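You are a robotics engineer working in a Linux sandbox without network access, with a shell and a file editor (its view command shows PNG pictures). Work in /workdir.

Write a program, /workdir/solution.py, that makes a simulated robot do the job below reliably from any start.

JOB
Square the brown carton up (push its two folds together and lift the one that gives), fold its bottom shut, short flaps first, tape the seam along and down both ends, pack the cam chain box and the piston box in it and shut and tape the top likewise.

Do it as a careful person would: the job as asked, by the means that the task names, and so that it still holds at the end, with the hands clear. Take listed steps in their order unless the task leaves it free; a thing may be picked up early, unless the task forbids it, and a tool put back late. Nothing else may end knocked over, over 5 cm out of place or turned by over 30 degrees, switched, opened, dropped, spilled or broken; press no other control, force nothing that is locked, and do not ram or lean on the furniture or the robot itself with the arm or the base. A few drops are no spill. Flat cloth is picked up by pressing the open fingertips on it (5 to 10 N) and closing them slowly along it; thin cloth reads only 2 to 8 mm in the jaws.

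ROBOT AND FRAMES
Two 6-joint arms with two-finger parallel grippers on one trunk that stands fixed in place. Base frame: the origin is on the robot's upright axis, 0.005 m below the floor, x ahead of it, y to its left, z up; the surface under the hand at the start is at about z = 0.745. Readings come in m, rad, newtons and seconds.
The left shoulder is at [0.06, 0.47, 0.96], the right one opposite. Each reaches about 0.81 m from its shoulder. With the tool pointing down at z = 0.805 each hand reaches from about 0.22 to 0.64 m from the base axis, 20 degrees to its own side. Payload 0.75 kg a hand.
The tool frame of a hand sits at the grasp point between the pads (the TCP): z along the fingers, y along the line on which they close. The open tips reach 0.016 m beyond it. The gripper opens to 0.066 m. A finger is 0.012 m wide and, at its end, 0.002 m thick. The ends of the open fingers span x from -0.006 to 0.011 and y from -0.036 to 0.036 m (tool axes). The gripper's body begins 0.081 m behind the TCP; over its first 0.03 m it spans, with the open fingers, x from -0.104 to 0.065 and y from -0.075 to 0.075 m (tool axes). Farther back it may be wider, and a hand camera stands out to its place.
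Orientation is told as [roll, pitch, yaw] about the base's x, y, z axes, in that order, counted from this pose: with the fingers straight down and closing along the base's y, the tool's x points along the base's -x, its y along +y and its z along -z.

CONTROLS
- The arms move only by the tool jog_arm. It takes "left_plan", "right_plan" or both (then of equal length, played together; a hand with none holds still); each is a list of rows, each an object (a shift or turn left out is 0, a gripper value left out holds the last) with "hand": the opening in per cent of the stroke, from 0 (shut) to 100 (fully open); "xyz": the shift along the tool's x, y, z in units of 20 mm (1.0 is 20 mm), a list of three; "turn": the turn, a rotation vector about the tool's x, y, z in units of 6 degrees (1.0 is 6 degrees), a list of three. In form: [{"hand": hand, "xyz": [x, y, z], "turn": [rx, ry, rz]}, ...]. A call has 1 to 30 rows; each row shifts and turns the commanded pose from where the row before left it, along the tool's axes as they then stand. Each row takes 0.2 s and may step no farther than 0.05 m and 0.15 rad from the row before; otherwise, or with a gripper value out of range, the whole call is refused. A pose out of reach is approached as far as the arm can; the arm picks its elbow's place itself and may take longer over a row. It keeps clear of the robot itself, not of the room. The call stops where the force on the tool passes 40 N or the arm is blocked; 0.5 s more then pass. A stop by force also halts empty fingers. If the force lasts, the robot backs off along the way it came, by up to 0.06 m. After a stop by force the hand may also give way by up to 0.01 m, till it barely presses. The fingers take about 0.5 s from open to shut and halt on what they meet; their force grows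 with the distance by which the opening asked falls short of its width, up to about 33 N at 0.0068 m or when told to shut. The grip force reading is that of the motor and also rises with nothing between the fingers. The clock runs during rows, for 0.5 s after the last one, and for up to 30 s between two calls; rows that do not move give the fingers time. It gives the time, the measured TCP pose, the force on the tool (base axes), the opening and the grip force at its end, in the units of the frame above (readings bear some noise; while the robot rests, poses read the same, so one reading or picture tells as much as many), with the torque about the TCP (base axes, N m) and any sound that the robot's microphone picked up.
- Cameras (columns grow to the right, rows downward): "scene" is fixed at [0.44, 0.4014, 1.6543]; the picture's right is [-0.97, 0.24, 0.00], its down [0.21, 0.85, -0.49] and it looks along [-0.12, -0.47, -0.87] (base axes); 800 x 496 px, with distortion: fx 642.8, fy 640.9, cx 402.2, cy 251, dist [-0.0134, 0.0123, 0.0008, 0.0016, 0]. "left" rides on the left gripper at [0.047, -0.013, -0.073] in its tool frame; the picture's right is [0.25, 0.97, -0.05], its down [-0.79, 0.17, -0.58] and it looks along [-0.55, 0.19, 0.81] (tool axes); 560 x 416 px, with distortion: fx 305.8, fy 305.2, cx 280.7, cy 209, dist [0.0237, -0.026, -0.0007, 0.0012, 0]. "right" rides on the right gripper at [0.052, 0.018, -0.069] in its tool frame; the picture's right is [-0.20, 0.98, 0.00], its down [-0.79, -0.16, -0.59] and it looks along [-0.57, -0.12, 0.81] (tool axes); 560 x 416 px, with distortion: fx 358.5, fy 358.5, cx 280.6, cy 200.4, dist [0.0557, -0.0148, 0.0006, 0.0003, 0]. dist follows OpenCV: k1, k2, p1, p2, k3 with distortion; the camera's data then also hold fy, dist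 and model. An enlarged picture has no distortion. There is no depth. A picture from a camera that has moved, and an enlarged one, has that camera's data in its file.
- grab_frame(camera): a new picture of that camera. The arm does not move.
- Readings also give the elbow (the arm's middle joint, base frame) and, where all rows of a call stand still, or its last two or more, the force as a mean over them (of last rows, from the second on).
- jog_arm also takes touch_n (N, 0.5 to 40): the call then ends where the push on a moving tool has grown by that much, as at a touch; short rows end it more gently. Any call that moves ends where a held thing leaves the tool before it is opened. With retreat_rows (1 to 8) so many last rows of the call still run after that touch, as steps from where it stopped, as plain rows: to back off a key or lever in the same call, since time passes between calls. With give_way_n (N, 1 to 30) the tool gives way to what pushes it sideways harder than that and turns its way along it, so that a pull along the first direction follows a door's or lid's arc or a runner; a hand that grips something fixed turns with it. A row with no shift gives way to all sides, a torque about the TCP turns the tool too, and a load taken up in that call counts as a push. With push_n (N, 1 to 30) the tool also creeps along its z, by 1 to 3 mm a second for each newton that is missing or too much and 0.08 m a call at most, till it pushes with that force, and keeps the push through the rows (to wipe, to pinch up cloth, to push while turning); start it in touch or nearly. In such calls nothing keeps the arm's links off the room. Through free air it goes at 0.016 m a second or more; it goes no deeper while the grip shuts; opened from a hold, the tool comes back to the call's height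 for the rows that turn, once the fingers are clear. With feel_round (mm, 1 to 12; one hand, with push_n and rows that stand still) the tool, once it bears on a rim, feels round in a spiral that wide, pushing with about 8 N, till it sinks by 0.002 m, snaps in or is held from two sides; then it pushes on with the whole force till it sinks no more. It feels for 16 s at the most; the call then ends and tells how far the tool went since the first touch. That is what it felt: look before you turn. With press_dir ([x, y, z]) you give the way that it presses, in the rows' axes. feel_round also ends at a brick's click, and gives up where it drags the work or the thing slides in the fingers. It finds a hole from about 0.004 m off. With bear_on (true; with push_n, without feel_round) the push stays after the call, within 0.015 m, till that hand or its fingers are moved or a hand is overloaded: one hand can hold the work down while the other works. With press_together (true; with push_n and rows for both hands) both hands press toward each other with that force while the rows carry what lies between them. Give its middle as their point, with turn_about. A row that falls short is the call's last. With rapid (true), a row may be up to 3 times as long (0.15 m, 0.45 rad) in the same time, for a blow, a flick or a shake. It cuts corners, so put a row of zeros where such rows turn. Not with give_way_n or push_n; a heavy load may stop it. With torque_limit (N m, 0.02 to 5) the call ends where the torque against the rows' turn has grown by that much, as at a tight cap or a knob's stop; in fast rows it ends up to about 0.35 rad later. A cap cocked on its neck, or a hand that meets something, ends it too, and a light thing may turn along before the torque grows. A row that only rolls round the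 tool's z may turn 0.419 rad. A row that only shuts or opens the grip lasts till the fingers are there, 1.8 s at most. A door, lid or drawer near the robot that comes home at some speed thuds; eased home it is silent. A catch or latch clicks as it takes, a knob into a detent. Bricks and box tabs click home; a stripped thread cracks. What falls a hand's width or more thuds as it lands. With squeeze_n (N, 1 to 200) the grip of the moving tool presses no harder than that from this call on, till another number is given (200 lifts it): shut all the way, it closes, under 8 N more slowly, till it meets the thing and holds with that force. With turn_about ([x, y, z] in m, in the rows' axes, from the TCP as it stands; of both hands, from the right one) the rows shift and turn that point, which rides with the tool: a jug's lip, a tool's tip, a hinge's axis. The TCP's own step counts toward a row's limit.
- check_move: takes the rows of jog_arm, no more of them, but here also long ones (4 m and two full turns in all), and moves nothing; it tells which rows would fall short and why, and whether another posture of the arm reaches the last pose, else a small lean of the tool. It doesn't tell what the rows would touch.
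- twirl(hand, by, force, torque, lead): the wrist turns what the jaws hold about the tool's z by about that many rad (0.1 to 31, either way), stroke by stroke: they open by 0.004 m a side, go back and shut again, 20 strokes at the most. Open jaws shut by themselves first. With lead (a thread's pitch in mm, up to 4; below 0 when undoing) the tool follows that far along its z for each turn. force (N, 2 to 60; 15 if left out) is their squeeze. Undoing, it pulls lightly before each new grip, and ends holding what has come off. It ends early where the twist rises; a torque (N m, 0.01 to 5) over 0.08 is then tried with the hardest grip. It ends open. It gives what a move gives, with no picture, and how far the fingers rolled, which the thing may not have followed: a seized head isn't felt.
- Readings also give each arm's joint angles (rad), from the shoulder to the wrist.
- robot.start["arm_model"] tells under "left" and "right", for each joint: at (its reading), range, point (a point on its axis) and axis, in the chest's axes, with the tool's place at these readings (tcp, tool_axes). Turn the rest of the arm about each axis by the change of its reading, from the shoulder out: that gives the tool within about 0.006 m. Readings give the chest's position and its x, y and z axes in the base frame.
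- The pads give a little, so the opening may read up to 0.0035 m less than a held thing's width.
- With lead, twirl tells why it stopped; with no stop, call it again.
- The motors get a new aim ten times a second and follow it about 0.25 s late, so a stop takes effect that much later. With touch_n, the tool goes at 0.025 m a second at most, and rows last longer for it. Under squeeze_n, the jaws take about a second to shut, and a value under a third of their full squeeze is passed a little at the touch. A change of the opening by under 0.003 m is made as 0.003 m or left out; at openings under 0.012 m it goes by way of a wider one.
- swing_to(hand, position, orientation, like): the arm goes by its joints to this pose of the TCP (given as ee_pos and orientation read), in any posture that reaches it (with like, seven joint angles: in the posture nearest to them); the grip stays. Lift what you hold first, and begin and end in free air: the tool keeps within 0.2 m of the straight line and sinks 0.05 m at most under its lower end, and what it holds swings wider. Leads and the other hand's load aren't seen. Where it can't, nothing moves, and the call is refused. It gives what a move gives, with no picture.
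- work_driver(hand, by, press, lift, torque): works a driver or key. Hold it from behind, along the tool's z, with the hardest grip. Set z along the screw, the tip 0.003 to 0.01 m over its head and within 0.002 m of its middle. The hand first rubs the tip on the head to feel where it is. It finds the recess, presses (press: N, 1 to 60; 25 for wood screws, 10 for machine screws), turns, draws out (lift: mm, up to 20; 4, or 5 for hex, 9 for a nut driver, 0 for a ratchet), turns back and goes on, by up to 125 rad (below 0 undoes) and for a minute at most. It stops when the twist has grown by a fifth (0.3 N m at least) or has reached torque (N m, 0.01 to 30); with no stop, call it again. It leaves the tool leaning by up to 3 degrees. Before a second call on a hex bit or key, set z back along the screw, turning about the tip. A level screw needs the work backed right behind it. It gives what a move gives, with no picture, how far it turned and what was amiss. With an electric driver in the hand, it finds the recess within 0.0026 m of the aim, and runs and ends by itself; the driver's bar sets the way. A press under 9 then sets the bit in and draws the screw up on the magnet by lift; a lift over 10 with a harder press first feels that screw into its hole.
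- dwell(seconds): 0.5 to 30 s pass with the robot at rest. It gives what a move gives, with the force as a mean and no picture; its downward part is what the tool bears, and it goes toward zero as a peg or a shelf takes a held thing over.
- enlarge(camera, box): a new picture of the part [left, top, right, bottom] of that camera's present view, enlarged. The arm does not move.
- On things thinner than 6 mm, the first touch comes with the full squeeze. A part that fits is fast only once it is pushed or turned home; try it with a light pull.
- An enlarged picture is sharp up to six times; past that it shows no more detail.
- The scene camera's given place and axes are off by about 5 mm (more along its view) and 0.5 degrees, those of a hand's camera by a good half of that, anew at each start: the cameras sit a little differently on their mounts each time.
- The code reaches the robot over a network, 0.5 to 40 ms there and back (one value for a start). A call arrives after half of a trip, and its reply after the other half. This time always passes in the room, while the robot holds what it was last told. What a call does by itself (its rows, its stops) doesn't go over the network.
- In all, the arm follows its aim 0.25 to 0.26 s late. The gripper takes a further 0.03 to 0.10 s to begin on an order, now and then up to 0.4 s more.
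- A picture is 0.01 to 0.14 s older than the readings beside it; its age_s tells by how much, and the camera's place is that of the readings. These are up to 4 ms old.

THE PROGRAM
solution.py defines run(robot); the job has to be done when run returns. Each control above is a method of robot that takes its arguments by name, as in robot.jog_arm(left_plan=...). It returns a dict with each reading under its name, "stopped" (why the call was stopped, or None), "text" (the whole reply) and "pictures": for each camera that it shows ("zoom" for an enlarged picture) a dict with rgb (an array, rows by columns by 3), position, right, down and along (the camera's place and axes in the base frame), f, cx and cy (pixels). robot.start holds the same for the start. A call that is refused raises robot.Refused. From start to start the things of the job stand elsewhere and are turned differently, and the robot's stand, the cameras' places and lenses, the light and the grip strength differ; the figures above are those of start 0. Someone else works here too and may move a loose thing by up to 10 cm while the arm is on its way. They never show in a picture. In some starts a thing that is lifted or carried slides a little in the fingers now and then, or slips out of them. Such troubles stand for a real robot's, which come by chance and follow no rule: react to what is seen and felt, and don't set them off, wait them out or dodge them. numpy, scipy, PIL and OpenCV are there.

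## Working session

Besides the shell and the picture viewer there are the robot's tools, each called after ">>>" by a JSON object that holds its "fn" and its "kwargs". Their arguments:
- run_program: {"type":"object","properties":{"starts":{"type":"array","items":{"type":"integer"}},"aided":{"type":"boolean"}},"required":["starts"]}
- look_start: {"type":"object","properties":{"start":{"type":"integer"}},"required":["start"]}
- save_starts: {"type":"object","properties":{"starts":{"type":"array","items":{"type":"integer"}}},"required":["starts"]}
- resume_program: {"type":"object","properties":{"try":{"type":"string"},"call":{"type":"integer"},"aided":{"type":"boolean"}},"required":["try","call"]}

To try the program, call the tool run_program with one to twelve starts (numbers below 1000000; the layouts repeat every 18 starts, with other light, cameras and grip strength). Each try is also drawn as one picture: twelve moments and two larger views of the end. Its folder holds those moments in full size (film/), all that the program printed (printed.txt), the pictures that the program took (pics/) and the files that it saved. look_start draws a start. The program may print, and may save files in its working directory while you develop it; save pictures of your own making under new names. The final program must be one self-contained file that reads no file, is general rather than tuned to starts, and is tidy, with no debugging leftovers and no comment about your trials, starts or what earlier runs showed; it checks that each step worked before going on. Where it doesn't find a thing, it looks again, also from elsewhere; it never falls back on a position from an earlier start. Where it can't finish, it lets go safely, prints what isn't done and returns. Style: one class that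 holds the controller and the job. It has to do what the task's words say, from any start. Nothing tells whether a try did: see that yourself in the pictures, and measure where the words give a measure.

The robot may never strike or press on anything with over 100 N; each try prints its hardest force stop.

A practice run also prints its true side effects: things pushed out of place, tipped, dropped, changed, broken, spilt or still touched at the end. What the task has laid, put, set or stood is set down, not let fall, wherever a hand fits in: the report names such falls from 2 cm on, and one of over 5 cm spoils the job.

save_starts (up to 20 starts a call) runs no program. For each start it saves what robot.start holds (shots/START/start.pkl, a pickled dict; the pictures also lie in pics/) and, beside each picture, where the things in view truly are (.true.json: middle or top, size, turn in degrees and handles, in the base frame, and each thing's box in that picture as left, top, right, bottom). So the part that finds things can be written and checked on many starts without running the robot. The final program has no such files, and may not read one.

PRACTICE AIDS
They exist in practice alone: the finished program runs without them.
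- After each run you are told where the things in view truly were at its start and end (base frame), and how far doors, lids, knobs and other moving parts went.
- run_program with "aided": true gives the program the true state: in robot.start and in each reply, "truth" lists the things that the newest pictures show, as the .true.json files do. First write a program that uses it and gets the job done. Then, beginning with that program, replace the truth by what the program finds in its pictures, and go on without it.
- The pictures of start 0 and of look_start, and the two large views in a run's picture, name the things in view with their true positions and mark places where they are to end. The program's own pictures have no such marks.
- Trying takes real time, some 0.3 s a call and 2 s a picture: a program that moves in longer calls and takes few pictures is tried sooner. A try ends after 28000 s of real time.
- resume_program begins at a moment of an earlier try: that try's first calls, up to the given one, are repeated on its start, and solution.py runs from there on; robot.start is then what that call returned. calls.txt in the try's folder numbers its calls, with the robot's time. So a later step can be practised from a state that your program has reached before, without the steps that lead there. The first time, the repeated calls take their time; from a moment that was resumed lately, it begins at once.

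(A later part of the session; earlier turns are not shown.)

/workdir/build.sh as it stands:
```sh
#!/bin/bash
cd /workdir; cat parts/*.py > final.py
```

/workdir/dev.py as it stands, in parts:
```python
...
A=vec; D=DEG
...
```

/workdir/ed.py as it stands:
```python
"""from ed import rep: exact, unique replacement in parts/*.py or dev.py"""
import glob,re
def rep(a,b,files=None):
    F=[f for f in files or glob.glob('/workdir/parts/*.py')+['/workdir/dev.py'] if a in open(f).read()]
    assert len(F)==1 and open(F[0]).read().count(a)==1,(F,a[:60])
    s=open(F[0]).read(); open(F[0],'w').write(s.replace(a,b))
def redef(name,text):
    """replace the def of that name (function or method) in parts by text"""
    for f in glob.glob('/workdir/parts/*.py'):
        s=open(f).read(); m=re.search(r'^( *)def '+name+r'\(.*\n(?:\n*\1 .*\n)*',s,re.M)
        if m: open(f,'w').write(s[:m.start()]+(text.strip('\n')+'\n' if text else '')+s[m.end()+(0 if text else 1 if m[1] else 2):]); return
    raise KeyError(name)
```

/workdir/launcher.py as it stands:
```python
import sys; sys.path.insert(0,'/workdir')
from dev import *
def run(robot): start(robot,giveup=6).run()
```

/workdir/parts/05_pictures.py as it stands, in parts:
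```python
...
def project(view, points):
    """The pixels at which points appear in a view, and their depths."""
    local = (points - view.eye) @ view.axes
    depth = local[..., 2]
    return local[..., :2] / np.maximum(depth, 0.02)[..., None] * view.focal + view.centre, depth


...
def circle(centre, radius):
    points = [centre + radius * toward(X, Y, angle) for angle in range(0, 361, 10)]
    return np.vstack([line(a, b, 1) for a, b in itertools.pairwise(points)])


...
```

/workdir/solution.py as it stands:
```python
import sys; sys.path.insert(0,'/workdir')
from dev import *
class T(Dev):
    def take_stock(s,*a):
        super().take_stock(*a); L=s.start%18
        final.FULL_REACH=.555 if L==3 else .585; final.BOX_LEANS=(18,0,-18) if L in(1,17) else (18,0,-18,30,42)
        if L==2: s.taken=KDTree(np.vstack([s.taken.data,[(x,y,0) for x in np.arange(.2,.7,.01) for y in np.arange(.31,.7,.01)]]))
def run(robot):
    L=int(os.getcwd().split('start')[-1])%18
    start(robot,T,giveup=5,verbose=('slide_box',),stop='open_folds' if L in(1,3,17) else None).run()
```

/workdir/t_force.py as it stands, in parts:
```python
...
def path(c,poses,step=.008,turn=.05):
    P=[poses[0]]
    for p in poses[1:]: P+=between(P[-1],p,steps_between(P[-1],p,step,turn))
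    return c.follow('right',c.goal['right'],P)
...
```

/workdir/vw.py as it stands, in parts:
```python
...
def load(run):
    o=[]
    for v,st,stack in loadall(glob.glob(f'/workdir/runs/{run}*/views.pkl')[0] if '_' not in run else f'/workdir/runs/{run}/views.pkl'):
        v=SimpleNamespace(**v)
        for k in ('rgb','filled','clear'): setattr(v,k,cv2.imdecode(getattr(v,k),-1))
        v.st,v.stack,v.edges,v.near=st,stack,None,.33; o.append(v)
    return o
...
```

>>> {"fn": "run_program", "kwargs": {"starts": [111,127,125,110,115,134], "aided": true}}

```text
start 111: the program ran to its end; ended at 349 s after 188 calls; force stops 0; side effects: parts carton right is still touched; parts carton back is still touched; parts carton left is still touched; picture: runs/103_start111/film.png
truly, at the start (base frame, m): brown carton middle [0.43, -0.106, 0.733], turned -80.0 degrees; cam chain box middle [0.368, 0.182, 0.745], turned -74.0 degrees; brown carton inside top [0.386, -0.114, 0.82], turned -80.0 degrees; piston box middle [0.574, 0.228, 0.756], turned -116.0 degrees; brown carton left bottom flap middle [0.335, -0.087, 0.74], turned to 0.0 degrees (shut 90.0, open 0.0); brown carton front bottom flap middle [0.338, -0.123, 0.733], turned to 0.0 degrees (shut 90.0, open 0.0); brown carton left wall middle [0.424, -0.071, 0.74], turned to 2.0 degrees (shut 90.0, open 0.0); brown carton back bottom flap middle [0.368, -0.29, 0.743], turned to 0.0 degrees (shut 90.0, open 0.0); brown carton back wall middle [0.46, -0.273, 0.743], turned to 178.0 degrees (shut 90.0, open 0.0); brown carton left top flap middle [0.512, -0.056, 0.74], turned to 0.0 degrees (shut 90.0, open 0.0); brown carton front top flap middle [0.522, -0.089, 0.733], turned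 to 0.0 degrees (shut 90.0, open 0.0); brown carton back top flap middle [0.552, -0.257, 0.743], turned to 0.0 degrees (shut 90.0, open 0.0)
truly, at the end (base frame, m): brown carton middle [0.399, 0.015, 0.734], turned -89.0 degrees; cam chain box middle [0.379, 0.367, 0.745], turned -5.0 degrees; piston box middle [0.513, 0.278, 0.756], turned -116.0 degrees; brown carton left wall middle [0.397, 0.143, 0.822], turned to 93.8 degrees (shut 90.0, open 0.0); brown carton right wall middle [0.402, -0.101, 0.82], turned to 93.8 degrees (shut 90.0, open 0.0); brown carton left top flap middle [0.487, 0.144, 0.822], turned to 0.0 degrees (shut 90.0, open 0.0); brown carton left bottom flap middle [0.307, 0.141, 0.822], turned to 0.0 degrees (shut 90.0, open 0.0); brown carton right top flap middle [0.491, -0.099, 0.82], turned to -0.0 degrees (shut 90.0, open 0.0); brown carton back wall middle [0.399, 0.026, 0.908], turned to 86.2 degrees (shut 90.0, open 0.0); brown carton right bottom flap middle [0.312, -0.103, 0.82], turned to -0.0 degrees (shut 90.0, open 0.0); brown carton back top flap middle [0.493, 0.028, 0.908], turned to 0.0 degrees (shut 90.0, open 0.0); brown carton front top flap middle [0.493, 0.017, 0.734], turned to 0.0 degrees (shut 90.0, open 0.0); brown carton front bottom flap middle [0.305, 0.014, 0.734], turned to 0.0 degrees (shut 90.0, open 0.0); brown carton back bottom flap middle [0.305, 0.024, 0.908], turned to 0.0 degrees (shut 90.0, open 0.0); blue towel tub middle [0.674, 0.423, 0.762], turned -95.0 degrees; yellow towel middle [0.701, 0.422, 0.762], its own corners [[0.668, 0.424, 0.737], [0.596, 0.357, 0.752], [0.648, 0.389, 0.773], [0.778, 0.549, 0.779]], 24% lying open
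truly, parts that move: brown carton left bottom flap turns from 90 (shut) to 0 (open) degrees: 0 at the start, 0 to 0 on the way, 0 at the end; brown carton front bottom flap turns from 90 (shut) to 0 (open) degrees: 0 at the start, 0 to 0 on the way, 0 at the end; brown carton left wall turns from 90 (shut) to 0 (open) degrees: 2 at the start, 2 to 93.8 on the way, 93.8 at the end; brown carton back bottom flap turns from 90 (shut) to 0 (open) degrees: 0 at the start, 0 to 0 on the way, 0 at the end; brown carton back wall turns from 90 (shut) to 0 (open) degrees: 178 at the start, 86.2 to 178 on the way, 86.2 at the end; brown carton left top flap turns from 90 (shut) to 0 (open) degrees: 0 at the start, 0 to 0 on the way, 0 at the end; brown carton front top flap turns from 90 (shut) to 0 (open) degrees: 0 at the start, 0 to 0 on the way, 0 at the end; brown carton back top flap turns from 90 (shut) to 0 (open) degrees: 0 at the start, 0 to 0 on the way, 0 at the end

start 127: the program ran to its end; ended at 416 s after 231 calls; force stops 0; side effects: parts carton right is still touched; parts carton back is still touched; parts carton left is still touched; picture: runs/103_start127/film.png
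truly, at the start (base frame, m): brown carton middle [0.497, -0.258, 0.749], turned -125.0 degrees; cam chain box middle [0.376, 0.102, 0.76], turned 91.0 degrees; brown carton inside top [0.461, -0.232, 0.835], turned -125.0 degrees; piston box middle [0.536, 0.017, 0.772], turned 150.0 degrees; brown carton back wall middle [0.398, -0.397, 0.758], turned to 178.0 degrees (shut 90.0, open 0.0); brown carton back top flap middle [0.475, -0.451, 0.758], turned to 0.0 degrees (shut 90.0, open 0.0); brown carton back bottom flap middle [0.322, -0.342, 0.758], turned to 0.0 degrees (shut 90.0, open 0.0); brown carton right bottom flap middle [0.305, -0.373, 0.752], turned to -0.0 degrees (shut 90.0, open 0.0); brown carton front top flap middle [0.573, -0.313, 0.749], turned to 0.0 degrees (shut 90.0, open 0.0); brown carton left wall middle [0.517, -0.23, 0.755], turned to 2.0 degrees (shut 90.0, open 0.0); brown carton left top flap middle [0.591, -0.282, 0.755], turned to 0.0 degrees (shut 90.0, open 0.0); brown carton front bottom flap middle [0.42, -0.204, 0.749], turned to 0.0 degrees (shut 90.0, open 0.0); brown carton left bottom flap middle [0.444, -0.177, 0.755], turned to 0.0 degrees (shut 90.0, open 0.0); red tape gun middle [0.447, -0.693, 0.776], turned 27.0 degrees; carton leaflet middle [0.78, -0.328, 0.879], turned -108.0 degrees
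truly, at the end (base frame, m): brown carton middle [0.402, -0.005, 0.75], turned -92.0 degrees; piston box middle [0.526, 0.189, 0.772], turned 179.0 degrees; brown carton left wall middle [0.406, 0.123, 0.838], turned to 95.1 degrees (shut 90.0, open 0.0); brown carton right wall middle [0.399, -0.12, 0.835], turned to 95.1 degrees (shut 90.0, open 0.0); brown carton left bottom flap middle [0.316, 0.126, 0.838], turned to 0.0 degrees (shut 90.0, open 0.0); brown carton left top flap middle [0.496, 0.121, 0.838], turned to 0.0 degrees (shut 90.0, open 0.0); brown carton right top flap middle [0.489, -0.123, 0.835], turned to -0.0 degrees (shut 90.0, open 0.0); brown carton back wall middle [0.403, 0.008, 0.923], turned to 84.9 degrees (shut 90.0, open 0.0); brown carton right bottom flap middle [0.309, -0.117, 0.835], turned to -0.0 degrees (shut 90.0, open 0.0); brown carton back top flap middle [0.497, 0.006, 0.923], turned to 0.0 degrees (shut 90.0, open 0.0); brown carton front bottom flap middle [0.309, -0.002, 0.75], turned to 0.0 degrees (shut 90.0, open 0.0); brown carton front top flap middle [0.496, -0.008, 0.75], turned to 0.0 degrees (shut 90.0, open 0.0); brown carton back bottom flap middle [0.309, 0.011, 0.923], turned to 0.0 degrees (shut 90.0, open 0.0); blue towel tub middle [0.709, 0.214, 0.779], turned -98.0 degrees; yellow towel middle [0.736, 0.207, 0.779], its own corners [[0.698, 0.215, 0.752], [0.626, 0.15, 0.77], [0.794, 0.109, 0.755], [0.82, 0.334, 0.822]], 27% lying open; carton leaflet middle [0.78, -0.328, 0.879], turned -108.0 degrees
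truly, parts that move: brown carton back wall turns from 90 (shut) to 0 (open) degrees: 178 at the start, 84.9 to 178 on the way, 84.9 at the end; brown carton back top flap turns from 90 (shut) to 0 (open) degrees: 0 at the start, 0 to 0 on the way, 0 at the end; brown carton back bottom flap turns from 90 (shut) to 0 (open) degrees: 0 at the start, 0 to 0 on the way, 0 at the end; brown carton right bottom flap turns from 90 (shut) to 0 (open) degrees: -0 at the start, -0 to -0 on the way, -0 at the end; brown carton front top flap turns from 90 (shut) to 0 (open) degrees: 0 at the start, 0 to 0 on the way, 0 at the end; brown carton left wall turns from 90 (shut) to 0 (open) degrees: 2 at the start, 2 to 95.1 on the way, 95.1 at the end; brown carton left top flap turns from 90 (shut) to 0 (open) degrees: 0 at the start, 0 to 0 on the way, 0 at the end; brown carton front bottom flap turns from 90 (shut) to 0 (open) degrees: 0 at the start, 0 to 0 on the way, 0 at the end

start 125: the program ran to its end; ended at 397 s after 216 calls; force stops 0; side effects: parts carton right is still touched; parts carton back is still touched; parts carton left is still touched; picture: runs/103_start125/film.png
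truly, at the start (base frame, m): brown carton middle [0.446, -0.138, 0.732], turned -94.0 degrees; cam chain box middle [0.485, 0.074, 0.743], turned -92.0 degrees; brown carton inside top [0.402, -0.134, 0.818], turned -94.0 degrees; piston box middle [0.594, 0.092, 0.755], turned 120.0 degrees; brown carton back wall middle [0.433, -0.307, 0.742], turned to 178.0 degrees (shut 90.0, open 0.0); brown carton back bottom flap middle [0.34, -0.3, 0.742], turned to 0.0 degrees (shut 90.0, open 0.0); brown carton back top flap middle [0.527, -0.314, 0.742], turned to 0.0 degrees (shut 90.0, open 0.0); brown carton front bottom flap middle [0.353, -0.13, 0.732], turned to 0.0 degrees (shut 90.0, open 0.0); brown carton left wall middle [0.449, -0.103, 0.739], turned to 2.0 degrees (shut 90.0, open 0.0); brown carton front top flap middle [0.54, -0.145, 0.732], turned to 0.0 degrees (shut 90.0, open 0.0); brown carton left bottom flap middle [0.359, -0.096, 0.739], turned to 0.0 degrees (shut 90.0, open 0.0); brown carton left top flap middle [0.539, -0.11, 0.739], turned to 0.0 degrees (shut 90.0, open 0.0); red tape gun middle [0.399, -0.57, 0.759], turned 6.0 degrees
truly, at the end (base frame, m): brown carton middle [0.398, -0.001, 0.733], turned -91.0 degrees; cam chain box middle [0.526, 0.292, 0.743], turned -10.0 degrees; piston box middle [0.534, 0.204, 0.755], turned 163.0 degrees; brown carton left wall middle [0.4, 0.127, 0.821], turned to 94.9 degrees (shut 90.0, open 0.0); brown carton right wall middle [0.396, -0.116, 0.819], turned to 94.9 degrees (shut 90.0, open 0.0); brown carton left bottom flap middle [0.311, 0.129, 0.821], turned to 0.0 degrees (shut 90.0, open 0.0); brown carton left top flap middle [0.49, 0.126, 0.821], turned to 0.0 degrees (shut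 90.0, open 0.0); brown carton right top flap middle [0.486, -0.118, 0.818], turned to -0.0 degrees (shut 90.0, open 0.0); brown carton back wall middle [0.398, 0.012, 0.906], turned to 85.1 degrees (shut 90.0, open 0.0); brown carton right bottom flap middle [0.306, -0.115, 0.818], turned to -0.0 degrees (shut 90.0, open 0.0); brown carton back top flap middle [0.492, 0.01, 0.906], turned to 0.0 degrees (shut 90.0, open 0.0); brown carton front bottom flap middle [0.304, 0.001, 0.733], turned to 0.2 degrees (shut 90.0, open 0.0); brown carton front top flap middle [0.492, -0.002, 0.733], turned to 0.0 degrees (shut 90.0, open 0.0); brown carton back bottom flap middle [0.305, 0.014, 0.906], turned to 0.0 degrees (shut 90.0, open 0.0); blue towel tub middle [0.756, 0.303, 0.761], turned -103.0 degrees; yellow towel middle [0.784, 0.294, 0.76], its own corners [[0.745, 0.302, 0.735], [0.674, 0.244, 0.75], [0.852, 0.24, 0.759], [0.875, 0.394, 0.774]], 23% lying open
truly, parts that move: brown carton back wall turns from 90 (shut) to 0 (open) degrees: 178 at the start, 85.1 to 178 on the way, 85.1 at the end; brown carton back bottom flap turns from 90 (shut) to 0 (open) degrees: 0 at the start, 0 to 0 on the way, 0 at the end; brown carton back top flap turns from 90 (shut) to 0 (open) degrees: 0 at the start, 0 to 0 on the way, 0 at the end; brown carton front bottom flap turns from 90 (shut) to 0 (open) degrees: 0 at the start, 0 to 0.2 on the way, 0.2 at the end; brown carton left wall turns from 90 (shut) to 0 (open) degrees: 2 at the start, 2 to 94.9 on the way, 94.9 at the end; brown carton front top flap turns from 90 (shut) to 0 (open) degrees: 0 at the start, 0 to 0 on the way, 0 at the end; brown carton left bottom flap turns from 90 (shut) to 0 (open) degrees: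 0 at the start, 0 to 0 on the way, 0 at the end; brown carton left top flap turns from 90 (shut) to 0 (open) degrees: 0 at the start, 0 to 0 on the way, 0 at the end

start 110: the program ran to its end; ended at 1552 s after 773 calls; force stops 0; side effects: none; picture: runs/103_start110/film.png
truly, at the start (base frame, m): brown carton middle [0.295, -0.158, 0.742], turned -87.0 degrees; cam chain box middle [0.333, 0.177, 0.754], turned -95.0 degrees; brown carton inside top [0.251, -0.161, 0.829], turned -87.0 degrees; piston box middle [0.463, 0.18, 0.765], turned -123.0 degrees; brown carton back top flap middle [0.398, -0.323, 0.752], turned to 0.0 degrees (shut 90.0, open 0.0); brown carton back wall middle [0.305, -0.328, 0.752], turned to 178.0 degrees (shut 90.0, open 0.0); brown carton front top flap middle [0.389, -0.153, 0.742], turned to 0.0 degrees (shut 90.0, open 0.0); brown carton left top flap middle [0.383, -0.118, 0.749], turned to 0.0 degrees (shut 90.0, open 0.0); red tape gun middle [0.464, -0.524, 0.769], turned 9.0 degrees; brown carton left wall middle [0.293, -0.123, 0.749], turned to 2.0 degrees (shut 90.0, open 0.0); brown carton back bottom flap middle [0.211, -0.333, 0.752], turned to 0.0 degrees (shut 90.0, open 0.0); carton leaflet middle [0.682, -0.117, 0.873], turned -84.0 degrees; brown carton left bottom flap middle [0.204, -0.128, 0.749], turned to 0.0 degrees (shut 90.0, open 0.0); brown carton front bottom flap middle [0.202, -0.163, 0.742], turned to 0.0 degrees (shut 90.0, open 0.0)
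truly, at the end (base frame, m): brown carton middle [0.448, -0.018, 0.793], turned -50.0 degrees; red tape gun middle [0.465, -0.522, 0.769], turned 8.0 degrees; blue work t-shirt middle [0.533, -0.749, 0.786], its own corners (two of the hem, then the upper outer ends) [[0.486, -0.845, 0.742], [0.506, -0.814, 0.742], [0.568, -0.848, 0.771], [0.554, -0.846, 0.744]], the middle of its top edge [0.558, -0.692, 0.819], 12% lying open
truly, parts that move: brown carton back top flap turns from 90 (shut) to 0 (open) degrees: 0 at the start, -2.7 to 90.3 on the way, 90.2 at the end; brown carton back wall turns from 90 (shut) to 0 (open) degrees: 178 at the start, 49.4 to 178 on the way, 92 at the end; brown carton front top flap turns from 90 (shut) to 0 (open) degrees: 0 at the start, -0.7 to 90.3 on the way, 90.3 at the end; brown carton left top flap turns from 90 (shut) to 0 (open) degrees: 0 at the start, 0 to 152.7 on the way, 93.2 at the end; brown carton left wall turns from 90 (shut) to 0 (open) degrees: 2 at the start, 2 to 130.6 on the way, 88 at the end; brown carton back bottom flap turns from 90 (shut) to 0 (open) degrees: 0 at the start, 0 to 90.3 on the way, 90 at the end; brown carton left bottom flap turns from 90 (shut) to 0 (open) degrees: 0 at the start, 0 to 149.6 on the way, 89.7 at the end; brown carton front bottom flap turns from 90 (shut) to 0 (open) degrees: 0 at the start, 0 to 90.3 on the way, 90 at the end

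start 115: the program ran to its end; ended at 1719 s after 866 calls; force stops 0; side effects: none; picture: runs/103_start115/film.png
truly, at the start (base frame, m): cam chain box middle [0.371, -0.027, 0.758], turned 129.0 degrees; brown carton inside top [0.369, -0.224, 0.833], turned -112.0 degrees; piston box middle [0.475, -0.024, 0.769], turned -16.0 degrees; brown carton back wall middle [0.348, -0.399, 0.756], turned to 178.0 degrees (shut 90.0, open 0.0); brown carton back bottom flap middle [0.26, -0.364, 0.756], turned to 0.0 degrees (shut 90.0, open 0.0); brown carton right wall middle [0.335, -0.432, 0.749], turned to 2.0 degrees (shut 90.0, open 0.0); brown carton right bottom flap middle [0.251, -0.398, 0.749], turned to -0.0 degrees (shut 90.0, open 0.0); brown carton back top flap middle [0.435, -0.433, 0.756], turned to 0.0 degrees (shut 90.0, open 0.0); brown carton right top flap middle [0.418, -0.464, 0.749], turned to -0.0 degrees (shut 90.0, open 0.0); brown carton front bottom flap middle [0.323, -0.206, 0.746], turned to 0.0 degrees (shut 90.0, open 0.0); brown carton left wall middle [0.423, -0.208, 0.753], turned to 2.0 degrees (shut 90.0, open 0.0); brown carton left bottom flap middle [0.339, -0.175, 0.753], turned to 0.0 degrees (shut 90.0, open 0.0); brown carton front top flap middle [0.497, -0.275, 0.746], turned to 0.0 degrees (shut 90.0, open 0.0); brown carton left top flap middle [0.507, -0.241, 0.753], turned to 0.0 degrees (shut 90.0, open 0.0)
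truly, at the end (base frame, m): brown carton middle [0.464, -0.013, 0.797], turned -50.0 degrees; red tape gun middle [0.324, -0.706, 0.773], turned -15.0 degrees
truly, parts that move: brown carton back wall turns from 90 (shut) to 0 (open) degrees: 178 at the start, 46.9 to 178 on the way, 92.1 at the end; brown carton back bottom flap turns from 90 (shut) to 0 (open) degrees: 0 at the start, 0 to 90.3 on the way, 90 at the end; brown carton right wall turns from 90 (shut) to 0 (open) degrees: 2 at the start, 2 to 133.1 on the way, 87.9 at the end; brown carton right bottom flap turns from 90 (shut) to 0 (open) degrees: -0 at the start, -0 to 147.9 on the way, 89.7 at the end; brown carton back top flap turns from 90 (shut) to 0 (open) degrees: 0 at the start, -2.8 to 90.3 on the way, 90.2 at the end; brown carton right top flap turns from 90 (shut) to 0 (open) degrees: -0 at the start, -0 to 146.8 on the way, 90.1 at the end; brown carton front bottom flap turns from 90 (shut) to 0 (open) degrees: 0 at the start, 0 to 90.3 on the way, 90 at the end; brown carton left wall turns from 90 (shut) to 0 (open) degrees: 2 at the start, 2 to 133.1 on the way, 87.9 at the end

start 134: the program ran to its end; ended at 1502 s after 744 calls; force stops 0; side effects: none; picture: runs/103_start134/film.png
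truly, at the start (base frame, m): brown carton middle [0.419, -0.091, 0.752], turned -81.0 degrees; cam chain box middle [0.359, 0.222, 0.763], turned -66.0 degrees; brown carton inside top [0.374, -0.098, 0.838], turned -81.0 degrees; piston box middle [0.459, 0.171, 0.774], turned 125.0 degrees; brown carton left bottom flap middle [0.324, -0.071, 0.758], turned to 0.0 degrees (shut 90.0, open 0.0); brown carton front bottom flap middle [0.326, -0.106, 0.752], turned to 0.0 degrees (shut 90.0, open 0.0); brown carton left wall middle [0.413, -0.056, 0.758], turned to 2.0 degrees (shut 90.0, open 0.0); brown carton back bottom flap middle [0.353, -0.274, 0.761], turned to 0.0 degrees (shut 90.0, open 0.0); brown carton right bottom flap middle [0.362, -0.308, 0.755], turned to -0.0 degrees (shut 90.0, open 0.0); brown carton back wall middle [0.445, -0.259, 0.761], turned to 178.0 degrees (shut 90.0, open 0.0); brown carton left top flap middle [0.502, -0.042, 0.758], turned to 0.0 degrees (shut 90.0, open 0.0); brown carton front top flap middle [0.511, -0.076, 0.752], turned to 0.0 degrees (shut 90.0, open 0.0); brown carton right wall middle [0.451, -0.294, 0.755], turned to 2.0 degrees (shut 90.0, open 0.0); brown carton back top flap middle [0.538, -0.244, 0.761], turned to 0.0 degrees (shut 90.0, open 0.0); brown carton right top flap middle [0.54, -0.279, 0.755], turned to -0.0 degrees (shut 90.0, open 0.0)
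truly, at the end (base frame, m): brown carton middle [0.467, -0.009, 0.802], turned -48.0 degrees; red tape gun middle [0.488, -0.479, 0.779], turned 31.0 degrees; blue towel tub middle [0.558, 0.457, 0.782], turned -85.0 degrees
truly, parts that move: brown carton left bottom flap turns from 90 (shut) to 0 (open) degrees: 0 at the start, 0 to 146.3 on the way, 89.7 at the end; brown carton front bottom flap turns from 90 (shut) to 0 (open) degrees: 0 at the start, 0 to 90.3 on the way, 90 at the end; brown carton left wall turns from 90 (shut) to 0 (open) degrees: 2 at the start, 2 to 129.9 on the way, 88.2 at the end; brown carton back bottom flap turns from 90 (shut) to 0 (open) degrees: 0 at the start, 0 to 90.3 on the way, 90 at the end; brown carton right bottom flap turns from 90 (shut) to 0 (open) degrees: -0 at the start, -0 to 147.5 on the way, 89.7 at the end; brown carton back wall turns from 90 (shut) to 0 (open) degrees: 178 at the start, 50.1 to 178 on the way, 91.8 at the end; brown carton left top flap turns from 90 (shut) to 0 (open) degrees: 0 at the start, 0 to 149.8 on the way, 91.4 at the end; brown carton front top flap turns from 90 (shut) to 0 (open) degrees: 0 at the start, -0.3 to 90.3 on the way, 90.3 at the end
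```

```bash
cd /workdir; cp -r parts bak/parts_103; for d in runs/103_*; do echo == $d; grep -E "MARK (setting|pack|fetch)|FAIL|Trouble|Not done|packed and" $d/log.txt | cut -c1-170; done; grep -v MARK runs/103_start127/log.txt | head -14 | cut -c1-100
```

```text
== runs/103_start110
FAIL ['make_room:1369', 'park_box:1339', 'pick_box:1265', 'confirm:1130']  pis50 pis94 pis94 pis94(-1 -1 0 1) pis92    l(1 -1 -0)(5 0 6)N r(0 0 0)(-3 -1 -2)N  
Trouble: the piston box is no longer where it was.
MARK setting @279.1@   car85(-1 -1 0 0) pis49 pis92 pis93 pis93(-2 0 0 -0) pis93  
MARK setting @321.1@   cam48 cam66 cam85 cam85(-3 -1 0 0) cam85  
MARK packC @1160.4@   cam46 cam64 cam80 cam80(-3 -2 0 -0) cam83 car86 car86(-2 -1 1 -0)(92 2 0 0 0)  
MARK packP @1225.8@   pis54 pis91 pis90 pis90(-2 -1 1 1) pis94 car87 car82(-2 -1 1 -0)(93 2 0 1 -0)  
The carton is packed and taped.
== runs/103_start111
MARK setting @224.8@   cam48 cam75 cam85 cam85(-3 -2 0 1) cam92  
MARK setting @264.1@   pis89 pis52 pis94 pis94 pis64 pis54 pis53 pis94(-3 -1 0 1)  
== runs/103_start115
FAIL ['survey:1217', 'take_stock:1229']  car79 car90(2 2 2 0) gun88(4 2 3 1) cam30 cam50 cam47    l(-1 -7 -1)(11 6 6)N r(1 1 2)(1 0 -10)N w2 b[0 0 0 0] t[0 0 0 0] 
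Trouble: the cam chain box is not to be seen.
MARK setting @393.0@   pis58 pis93 pis93 pis92(0 0 0 -1) pis90  
MARK setting @437.8@   cam50 cam61 cam90 cam90(-1 1 0 0) cam85  
MARK packC @1307.9@   cam48 cam70 cam82 cam82(-1 -1 0 1) cam88 car81 car84(-1 0 1 0)(92 2 -1 0 1)  
MARK packP @1375.0@   pis32 pis24 pis27 pis31 pis37 pis34 pis44 pis90 pis90 pis90(-2 0 0 1) pis93 car80 car82(-1 -1 1 0)(92 3 0 1 1)  
The carton is packed and taped.
== runs/103_start125
MARK setting @225.0@   cam50 cam70 cam88 cam88(0 0 1 0) cam91  
MARK setting @263.4@   pis87 pis34 pis44 pis37 pis65 pis95 pis96 pis96(0 0 0 0)  
MARK setting @304.5@   pis33 pis40 pis34 pis65 pis96 pis96 pis95(0 0 0 -0) pis94  
== runs/103_start127
MARK setting @222.0@   cam49 cam60 cam86 cam86(-2 -1 0 -0) cam92  
MARK setting @257.3@   pis85 pis39 pis33 pis33 pis54 pis91 pis93 pis91(-3 0 0 0)  
MARK setting @295.3@   pis40 pis33 pis34 pis32 pis40 pis33 pis50 pis92 pis92 pis92(-3 0 0 0) pis93  
== runs/103_start134
MARK setting @226.4@   pis53 pis94 pis95 pis95(2 0 0 -1) pis93  
MARK setting @272.0@   cam53 cam64 cam92 cam92(3 1 0 -0) cam87  
MARK packC @1099.9@   cam49 cam59 cam93 cam92(5 0 0 -0) cam88 car84 car85(0 0 2 -1)(92 3 1 1 -1)  
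MARK packP @1166.8@   pis49 pis91 pis91 pis91(3 -2 0 -0) pis93 car84 car80(0 -1 2 -1)(92 2 0 1 -1)  
The carton is packed and taped.
  1444 l(1 0 -0)(3 -3 5)N  
  729 l(1 -1 -0)(0 -3 5)N  
  729 l(1 0 -0)(1 -2 6)N  
  729 l(1 0 1)(0 -1 5)N  
  729 l(1 0 3)(-2 3 8)N  
  1449 l(-1 1 3)(2 -3 -8)N  
```

```bash
cd /workdir && sed -n 1,103p parts/20_vision.py; grep -h "MARK survey" runs/{086,087,093,099,100,102,103}_*/log.txt | grep -oE "(car|gun|cam|pis|lea)[0-9]+\(" | sort | uniq -c | awk '{printf "%s%s) ",$2,$1}'; echo; grep -l "not to be seen" runs/{086,087,093,097,099,100,101,102,103}_*/{log,printed}.txt 2>/dev/null
```

```text
    # ------------------------------------------------------------------------------ finding things
    def among_others(self, name, shape):
        """A thing's shape together with the blocks that may hide it."""
        return shape[0], shape[1] + [self.blocks[other] for other in ("deck", "carton", "leaflet", *BOXES) if other in self.blocks and other != name]

    def match(self, name, views, model, seeds, spread, reach, step, count=2):
        """Gives the values near the seeds with which the shape model(values) fits the views best, and how well."""

        def shape(values):
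            return self.among_others(name, model(values))

        found = [refine(views, shape, values, spread) for values in sweep(views, shape, seeds, reach, step, count)]
        fits = [agreement(views, shape(values)) for values in found]
        return (found[np.argmax(fits)], max(fits)) if found else (None, 0)

    def carton_pose(self, middle, yaw, corner):
        if self.posture == "lying":
            return vec(*middle[:2], self.table + CARD + SHORT_WALL / 2 * np.sin(corner * DEG)), rot(Z * yaw) @ rot(X * 90 * DEG)
        return vec(*middle[:2], self.table + MIDDLE_HEIGHT[self.posture]), rot(Z * yaw)

    def carton_model(self, values):
        """The carton's shape from x, y, its heading, the angle between its walls and those of its upper flaps."""
        return placed(carton_shape(values[3], (values[4:], self.folds[1])), self.carton_pose(values, *values[2:4]))

    def carton_state(self):
        return self.posture, self.corner, self.folds.copy()

    def carton_values(self):
        return vec(*self.middle[:2], heading(self.u), self.corner, *self.folds[0])

    def place_carton(self, middle, u, posture=None):
        """Notes where the carton is and how much room it takes."""
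        self.u, self.v, self.posture = u, np.cross(Z, u), posture or self.posture
        self.middle, axes = self.carton_pose(middle, heading(u), self.corner)[0], rot(Z * heading(u))
        points = self.carton_model(self.carton_values())[0].reshape(-1, 3) @ axes
        self.blocks["carton"] = axes @ (points.max(0) + points.min(0)) / 2, axes, np.ptp(points, axis=0) / 2

    def spot_carton(self, views, wide=False):
        """Looks for the carton round where it should be, or all over the table. Gives its values and how well they fit."""
        flat, shut = self.corner < 5, self.folds[:, 0] > 85
        seeds = [self.carton_values() + vec(0, 0, turn * DEG, shear, 0, 0, 0, 0) for turn in (range(-84, 85, 7) if wide else (-7, 0, 7))
                 for shear in ((0,) if flat or shut.any() else (-12, 0, 12))]
        spread = vec(0.006, 0.006, 0.04, 3 * (not flat), *vec(4, 6, 4, 6) * (not flat and not shut[0]))
        return self.match("carton", views, self.carton_model, seeds, spread, *((0.225, 0.015, 4) if wide else (0.11, 0.01, 3)))

    def note_carton(self, views, wide=False):
        """Notes where the views show the carton, and in which of its possible states. Gives how well that fits."""
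        expected, others, results = self.carton_state(), self.doubts, []
        if self.folds[0, ::2].max() > 30 and self.posture not in self.taped:  # long flaps spring back
            others = [(*expected[:2], np.array([(fold, self.folds[0, 1], fold, self.folds[0, 3]), self.folds[1]])) for fold in (15, 50, 70, 90)]
        for self.posture, self.corner, self.folds in (expected, *others):
            results.append((*self.spot_carton(views, wide), self.posture, self.folds[1]))
        values, fit, posture, far_folds = max(results, key=lambda result: result[1])
        self.posture, self.corner, self.folds = expected
        if fit > FOUND:
            self.corner, self.folds, self.doubts = values[3], np.array([values[4:], far_folds]), []
            self.place_carton(values, rot(Z * values[2]) @ X, posture)
        return fit

    def candidates(self, name, views, colour, height, wide):
        """Where a thing of this colour may be: round where it should be, or anywhere."""
        spots = colour_spots(views, colour, self.table + height)
        return spots[:14] if wide else spots[norm(level(spots - self.blocks[name][0])) < 0.16][:5]

    def note_gun(self, views, wide=False):
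        def pose(values):  # of the gun, from the place of its roll and its heading
            rotation = rot(Z * values[2])
            return vec(*values[:2], self.table + GUN_HALF[2]) - rotation @ ROLL, rotation

        seeds = [vec(x, y, yaw * DEG) for x, y, _ in self.candidates("gun", views, "red", 0.05, wide) for yaw in range(0, 360, 10)]
        if "gun" in self.blocks:
            roll, rotation = composed(self.blocks["gun"], (ROLL, np.eye(3)))
            seeds.append(vec(*roll[:2], heading(rotation[:, 0])))
        values, fit = self.match("gun", views, lambda values: placed(gun_shape(), pose(values)), seeds, (0.005, 0.005, 0.06), 0.024, 0.008, 8)
        if fit > FOUND:
            self.blocks["gun"] = *pose(values), GUN_HALF
        return fit

    def note_box(self, name, views, wide=False):
        size, colour = BOXES[name]

        def block(values):  # from x, y, the heading, which of its sizes is the height, and its scale
            upright = round(values[3])
            half = vec(*np.delete(size, upright), size[upright]) * values[4] / 2
            return vec(*values[:2], self.table + half[2]), rot(Z * values[2]), half

        def model(values):
            middle, rotation, half = block(values)
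            return placed((CUBE * half, [(*ORIGIN, half)]), (middle, rotation))

        spots = [spot for spot in self.candidates(name, views, colour, size[2], wide) if distance([spot], self.blocks["gun"]) > 0.005]
        groups = [[vec(x, y, yaw * DEG, upright, 1) for yaw in range(0, 180, 12)] for x, y, _ in spots for upright in range(3)]
        if name in self.blocks:
            middle, rotation, half = self.blocks[name]
            groups.append([vec(*middle[:2], heading(rotation[:, 0]), (half > half[2]).sum(), 1)])
        found = [self.match(name, views, model, seeds, (0.003, 0.003, 0.08, 0, 0.015), 0.05, 0.005, 3) for seeds in groups]
        # So plain a shape fits clutter fairly well, and the higher it stands the less likely it is.
        values, fit = max(((values, fit - 0.1 - 2 * (size[round(values[3])] - size[2])) for values, fit in found),
                          key=lambda result: result[1], default=(None, 0))
        if fit > FOUND:
            self.blocks[name] = block(values)
        return fit

cam72(1) cam73(1) cam74(2) cam75(5) cam76(1) cam77(1) cam78(1) cam79(4) cam80(2) cam81(2) cam82(2) cam83(4) cam84(8) cam85(6) cam86(7) cam87(9) cam88(4) cam89(2) cam91(4) cam92(3) cam93(1) car85(1) car87(5) car88(1) car89(8) car90(9) car91(14) car92(6) car93(12) car94(3) car95(4) car96(1) gun78(1) gun83(2) gun84(2) gun85(7) gun86(4) gun87(8) gun88(10) gun89(12) gun90(11) gun91(8) gun92(2) gun93(2) gun94(1) pis16(1) pis23(1) pis24(2) pis25(1) pis26(2) pis27(4) pis28(4) pis29(1) pis30(2) pis31(3) pis32(4) pis33(5) pis34(6) pis35(3) pis36(3) pis37(2) pis38(2) pis39(2) pis40(1) pis41(3) pis42(3) pis43(2) pis44(2) pis45(2) pis47(2) pis48(1) pis84(2) pis86(2) pis90(1) pis91(1) 
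runs/087_start60/log.txt
runs/087_start62/log.txt
runs/093_start73/log.txt
runs/103_start115/log.txt
```

```bash
cd /workdir && grep -n "def overview" -A12 parts/*.py | cut -d- -f3-; grep -n "def look" -A22 parts/15_cameras.py | cut -d- -f2-; cat t_survey.py; grep -n "def top" -A8 t_map.py
```

```text
parts/15_cameras.py:66:    def overview(self, hand):
        """Views from above of the hand's half of the table."""
        stations = {"left": ((0.48, 0.42), (0.22, 0.2), (0, -0.1)), "right": ((-0.55, -0.55), (-0.3, -0.2))}[hand]
        return [view for y, target in stations for view in self.look(hand, vec(0.32, y, 1.2), vec(0.42, target, 0.75))]

    def rest(self, hand):
        """Takes the hand up and out to its own side."""
        self.travel(hand, [(vec(0.3, 0.6 * SIDE[hand], 1.1), frame(toward(-Z, X, 20), -X))], wrist=1)

    def calibrate(self, views):
        """Finds the joints' offsets and the cameras' mounts with which all views agree on where things are.

        This is a bundle adjustment. Gives the points that it used.
48:    def look(self, hand, eye, target, rolls=range(0, 360, 30), wrist=0):
        """Takes the hand's camera to a place and faces the target. Gives a list of that view, empty if there is no way."""
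        along, (place, axes) = unit(target - eye), self.mount[hand]
        other_arm, options = self.arm_balls(OTHER[hand], self.goal[OTHER[hand]]), []
        for roll in rolls:
            rotation = frame(along, np.cross(along, Z)) @ rot(Z * roll * DEG) @ rot(-X * 5 * DEG) @ axes.T  # above the fingers
            options += [q for q in self.postures(hand, (eye - rotation @ place, rotation))
                        if q[4] * wrist >= 0 and abs(q[4]) > 0.25 and q[2] > 0.75 and self.clearances(hand, q, other_arm).min() > 0.02]
        if not options:
            return []
        easiest = min(options, key=lambda q: abs(q - self.goal[hand]).sum())
        self.travel(hand, [forward(self.base[hand], easiest)], wrist=easiest[4])
        if hand in self.carried or self.opening(hand) > 0.06:
            self.dwell(0.5)
        else:
            self.grip(hand, 100)
        return [self.snap(hand)]

    def overview(self, hand):
        """Views from above of the hand's half of the table."""
        stations = {"left": ((0.48, 0.42), (0.22, 0.2), (0, -0.1)), "right": ((-0.55, -0.55), (-0.3, -0.2))}[hand]
        return [view for y, target in stations for view in self.look(hand, vec(0.32, y, 1.2), vec(0.42, target, 0.75))]

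"""t_survey.py RUN_startN.. : take_stock offline; saves the state for dry.py (/tmp/st_N.pkl) and draws the table map"""
from vw import *
ims=[]
for run in sys.argv[1:]:
    V=[v for v in load(run) if 'survey' in v.stack]; V=V[:[v.camera for v in V].index('scene')+1]; st=V[-1].st; c=ctl(st,Dev); c.DRY=False; c.line=''
    for k,x in dict(corner=2,folds=np.zeros((2,4)),carried={},packed=set(),taped=set(),posture=None).items(): setattr(c,k,x)
    c.blocks={"deck": DECK, "table": (vec(0.6, 0, 0.75), np.eye(3), vec(0.5, 1.2, 0.1)),"background": (vec(0.82, -0.2, 0.85), np.eye(3), vec(0.29, 0.45, 0.18))}
    for v in V: c.mask_arms(v)
    top=[v for v in V if v.axes[2,2]<-.85 or v.camera=='scene']
    try: c.take_stock(top,[v for v in V if not any(v is t for t in top)])
    except RuntimeError as e: print(run,e,c.line); continue
    t=time.time(); P={n:c.parking(n) for n in BOXES if not c.is_aside(c.blocks[n])}
    print(run,c.line,fm(c.gauge*1e3),{n[0]:fm(b[0]*1e3) for n,b in P.items()},f'{time.time()-t:.0f}s')
    c.goal={h:c.joints(h) for h in HANDS}; c.stage=1; c.line=''; pickle.dump(c.dump(),open(f'/tmp/st_{c.start}.pkl','wb'))
    for v in top[:2]:
        S=[placed(gun_shape() if n=='gun' else box_shape(b[2]),b) for n,b in [*c.blocks.items(),*P.items()] if n in('gun','leaflet',*BOXES)]+[c.carton_model(c.carton_values())]
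        im=draw(v,(np.vstack([s[0] for s in S]),sum((s[1] for s in S),[])),False); dots(im,v,c.taken,(255,0,255)); ims.append(im)
mont('view/a.png',4 if len(ims)>6 else 3,480,ims)
3:def top(run):
4-    f=f'/tmp/top_{run}.pkl'
5-    if not os.path.exists(f):
6-        V=[]; g=open(f'/workdir/runs/{run}/views.pkl','rb')
7-        while True:
8-            try: v,st,stack=pickle.load(g)
9-            except EOFError: break
10-            if 'survey' not in stack: break
11-            v=SimpleNamespace(**v)
```

```bash
cd /workdir && cat vw.py | head -30; grep -n "def colour_spots" -A22 parts/05_pictures.py | cut -d- -f2-; cat > /tmp/q2.py <<'E'
import sys; sys.path.insert(0,'/workdir')
from vw import *
V=[v for v in load('103_start115') if 'survey' in v.stack]
print([(v.camera[0],'overview' in v.stack) for v in V[:26]])
top=[v for v in V[:24] if 'overview' in v.stack][:5]+[[v for v in V[:23] if v.camera=='scene'][-1]]
ims=[]
for v in top:
    im=v.rgb[...,::-1].copy(); im[v.clear==0]//=2; p=project(v,A(.371,-.027,.77)[None])[0][0].astype(int); cv2.circle(im,tuple(map(int,p)),50,(0,255,0)); ims.append(cv2.resize(im,(420,300)))
cv2.imwrite('/tmp/m.png',np.vstack([np.hstack(ims[:3]),np.hstack(ims[3:])]))
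E
python3 /tmp/q2.py
```

```text
"""recorded views: load(run) -> list of (view, state, stack); ctl(state) -> controller"""
import os; os.system('/workdir/build.sh')
from dev import *
from mont import mont
def load(run):
    o=[]
    for v,st,stack in loadall(glob.glob(f'/workdir/runs/{run}*/views.pkl')[0] if '_' not in run else f'/workdir/runs/{run}/views.pkl'):
        v=SimpleNamespace(**v)
        for k in ('rgb','filled','clear'): setattr(v,k,cv2.imdecode(getattr(v,k),-1))
        v.st,v.stack,v.edges,v.near=st,stack,None,.33; o.append(v)
    return o
def ctl(st,cls=CartonPacker):
    c=cls.__new__(cls); c.base=dict(DRAWN_BASE); c.__dict__.update(copy.deepcopy(st))
    if isinstance(c.taken,np.ndarray): c.taken=KDTree(level(c.taken))
    return c
def marks(run): return loadall(f'/workdir/runs/{run}/marks.pkl')
def TT(st,name): return next((t for n,t in st['TT'].items() if n.endswith(name)),None)
def bgr(v,mask=True):
    im=v.rgb[...,::-1].copy()
    if mask: cv2.drawContours(im,cv2.findContours(v.clear,cv2.RETR_LIST,1)[0],-1,(255,0,255),1)
    return im
def dots(im,v,P,col=(0,255,0),k=1,o=0):
    for p in ((project(v,P)[0]-o+.5)*k-.5).round().astype(int):
        if 0<=p[0]<im.shape[1] and 0<=p[1]<im.shape[0]: im[p[1],p[0]]=col
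    return im
def ortho(v,o,a,b,w,h,res):
    xs,ys=np.meshgrid(np.arange(-w,w,res),np.arange(-h,h,res)); px=project(v,o+xs[...,None]*a+ys[...,None]*b)[0].astype('f4')
    im=cv2.remap(v.rgb[...,::-1],px[...,0],px[...,1],cv2.INTER_CUBIC)
    for t in np.arange(-.3,.3,.01):
        n=round(t*100); L=10 if n%5==0 else 4
184:def colour_spots(views, colour, height):
    """The places at this height where small patches of a colour show, the plainest first."""
    grid = np.stack(np.meshgrid(np.arange(0.12, 0.8, 0.005), np.arange(-0.9, 0.6, 0.005), [height], indexing="ij"), -1)[:, :, 0]
    met = seen = 0
    for view in views:
        pixels = project(view, grid)[0]
        met, seen = met + lookup(view.clear & tinted(view, colour), pixels), seen + lookup(view.clear, pixels)
    share = met / (seen + 0.5)
    contrast = cv2.GaussianBlur(share, (0, 0), 4) - cv2.GaussianBlur(share, (0, 0), 10)
    peaks = (contrast == cv2.dilate(contrast, np.ones((13, 13)))) & (contrast > 0.05)
    return grid[peaks][np.argsort(-contrast[peaks])]


# ---------------------------------------------------------------------------------- shapes
# A shape is a pair: short strokes along a thing's outline, and the blocks that it is made of. A stroke is three
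# points: its middle, its end and the tip of a normal. The longer the normal, the more exactly edge-on the surface
# must be seen for the stroke to show; sharp edges have none.
def line(a, b, count, weight=1, normal=np.zeros(3)):
    """Strokes from a to b; a weight below 1 shortens each."""
    return np.linspace(a, b, 2 * count + 1)[1::2, None] + np.array([np.zeros(3), (b - a) * weight / count / 2, normal])


def circle(centre, radius):
[('s', False), ('l', True), ('l', True), ('l', True), ('l', False), ('l', False), ('l', False), ('l', False), ('l', False), ('l', False), ('l', False), ('s', False), ('r', True), ('r', True), ('r', False), ('r', False), ('r', False), ('r', False), ('r', False), ('r', False), ('r', False), ('s', False), ('s', False), ('s', False), ('l', True), ('l', True)]
```

View /tmp/m.png

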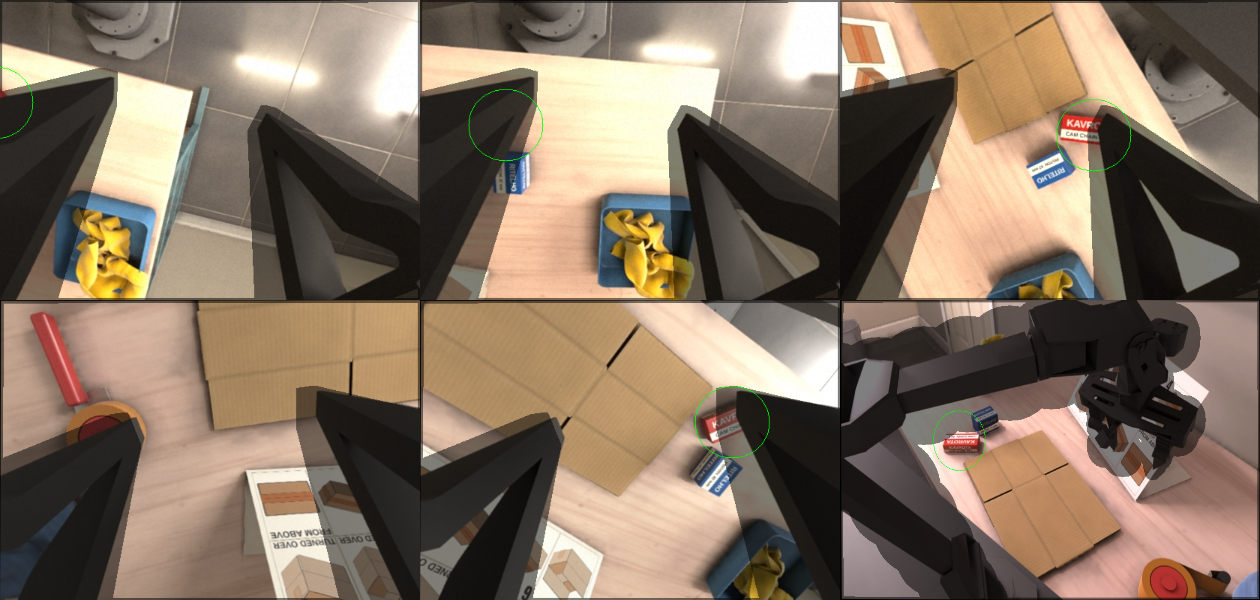

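```bash
cd /workdir && python3 - <<'E'
from ed import *
rep('''        """Views from above of the hand's half of the table."""
        stations = {"left": ((0.48, 0.42), (0.22, 0.2), (0, -0.1)), "right": ((-0.55, -0.55), (-0.3, -0.2))}[hand]
''','''        """Views from above of the hand's half of the table, so close together that nothing stays behind the fingers."""
        stations = {"left": ((0.48, 0.42), (0.34, 0.31), (0.22, 0.2), (0.11, 0.05), (0, -0.1)),
                    "right": ((-0.66, -0.7), (-0.55, -0.55), (-0.42, -0.38), (-0.3, -0.2))}[hand]
''')
E
./build.sh; cp launcher.py solution.py; cat sm.sh; sed -n '/def calibrate/,$p' parts/15_cameras.py | head -40
```

```text
#!/bin/bash
# summary of a dev run: troubles and weakest tape readings
for d in /workdir/runs/$1_start*; do echo "== ${d##*start} $(grep -o "tape([^)]*)" $d/log.txt | awk '{print $13,$14,$15,$16}' | tr '\n' ' ')"; grep -v "^MARK\|packed and taped" $d/log.txt | cut -c1-${2:-230}; done
    def calibrate(self, views):
        """Finds the joints' offsets and the cameras' mounts with which all views agree on where things are.

        This is a bundle adjustment. Gives the points that it used.
        """
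        points, sightings = match_features(views)
        if len(points) < 60:
            raise RuntimeError("the cameras see too little to calibrate the arms")
        seen_in, point = sightings[:, :2].T.astype(int)
        flat = np.array([(pixel - views[i].centre) / views[i].focal for i, pixel in zip(seen_in, sightings[:, 2:])])
        spreads = {camera: np.repeat(spread, 3) for camera, spread in MOUNT_SPREAD.items()} | dict.fromkeys(range(len(views)), PLAY_SPREAD)
        for hand in HANDS:
            spreads[hand, "offset"], spreads[hand, "base"] = OFFSET_SPREAD, BASE_SPREAD
        slot, prior = {key: k for k, key in enumerate(spreads)}, np.concatenate(list(spreads.values())) ** -2.0
        change, offset, base, mount = np.zeros((len(slot), 6)), self.offset, self.base, self.mount
        for tolerance in np.maximum(0.05 * 0.75 ** np.arange(24), 0.002):
            effect = np.zeros((len(views), 6, len(slot), 6))  # of the unknowns on the place and turn of each view
            for i, view in enumerate(views):
                self.locate(view, change[slot[i]])
                effect[i, :, slot[view.camera]] = np.kron(np.eye(2), view.axes)
                if view.camera in HANDS:
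                    _, pivots, axes = chain(self.base[view.camera], view.readings[view.camera] + self.offset[view.camera])
                    effect[i, :, slot[i]] = effect[i, :, slot[view.camera, "offset"]] = np.c_[np.cross(axes, view.eye - pivots), axes].T
                    effect[i, :, slot[view.camera, "base"]] = np.eye(6) + np.kron([[0, 1], [0, 0]], skew(pivots[0] - view.eye))
            axes = np.array([view.axes for view in views])[seen_in]
            sight = points[point] - np.array([view.eye for view in views])[seen_in]
            local = np.einsum("nji,nj->ni", axes, sight)
            depth = np.maximum(local[:, 2:], 0.05)
            error = local[:, :2] / depth - flat
            weight = (tolerance ** 2 + (error ** 2).sum(1, keepdims=True)) ** -0.5
            by_point = (axes[:, :, :2] - axes[:, :, 2:] * (local[:, :2] / depth)[:, None]).swapaxes(1, 2) * (weight / depth)[:, None]
            by_rest = np.concatenate([-by_point, by_point @ skew(sight)], 2) @ effect.reshape(len(views), 6, -1)[seen_in]
            rest = np.concatenate([by_rest, (error * weight)[..., None]], 2)
            sums = np.zeros((len(points), 3, 3 + rest.shape[2]))
            np.add.at(sums, point, by_point.swapaxes(1, 2) @ np.concatenate([by_point, rest], 2))
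            follows = np.linalg.solve(sums[..., :3] + 10 * np.eye(3), sums[..., 3:])  # the points are eliminated first
            rest = (rest - by_point @ follows[point]).reshape(-1, rest.shape[2])
            normal = rest.T @ rest
            step = -np.linalg.solve(normal[:-1, :-1] + np.diag(prior), normal[:-1, -1] + prior * change.ravel())
            points, change = points - follows @ np.r_[step, 1], change + step.reshape(-1, 6)
```

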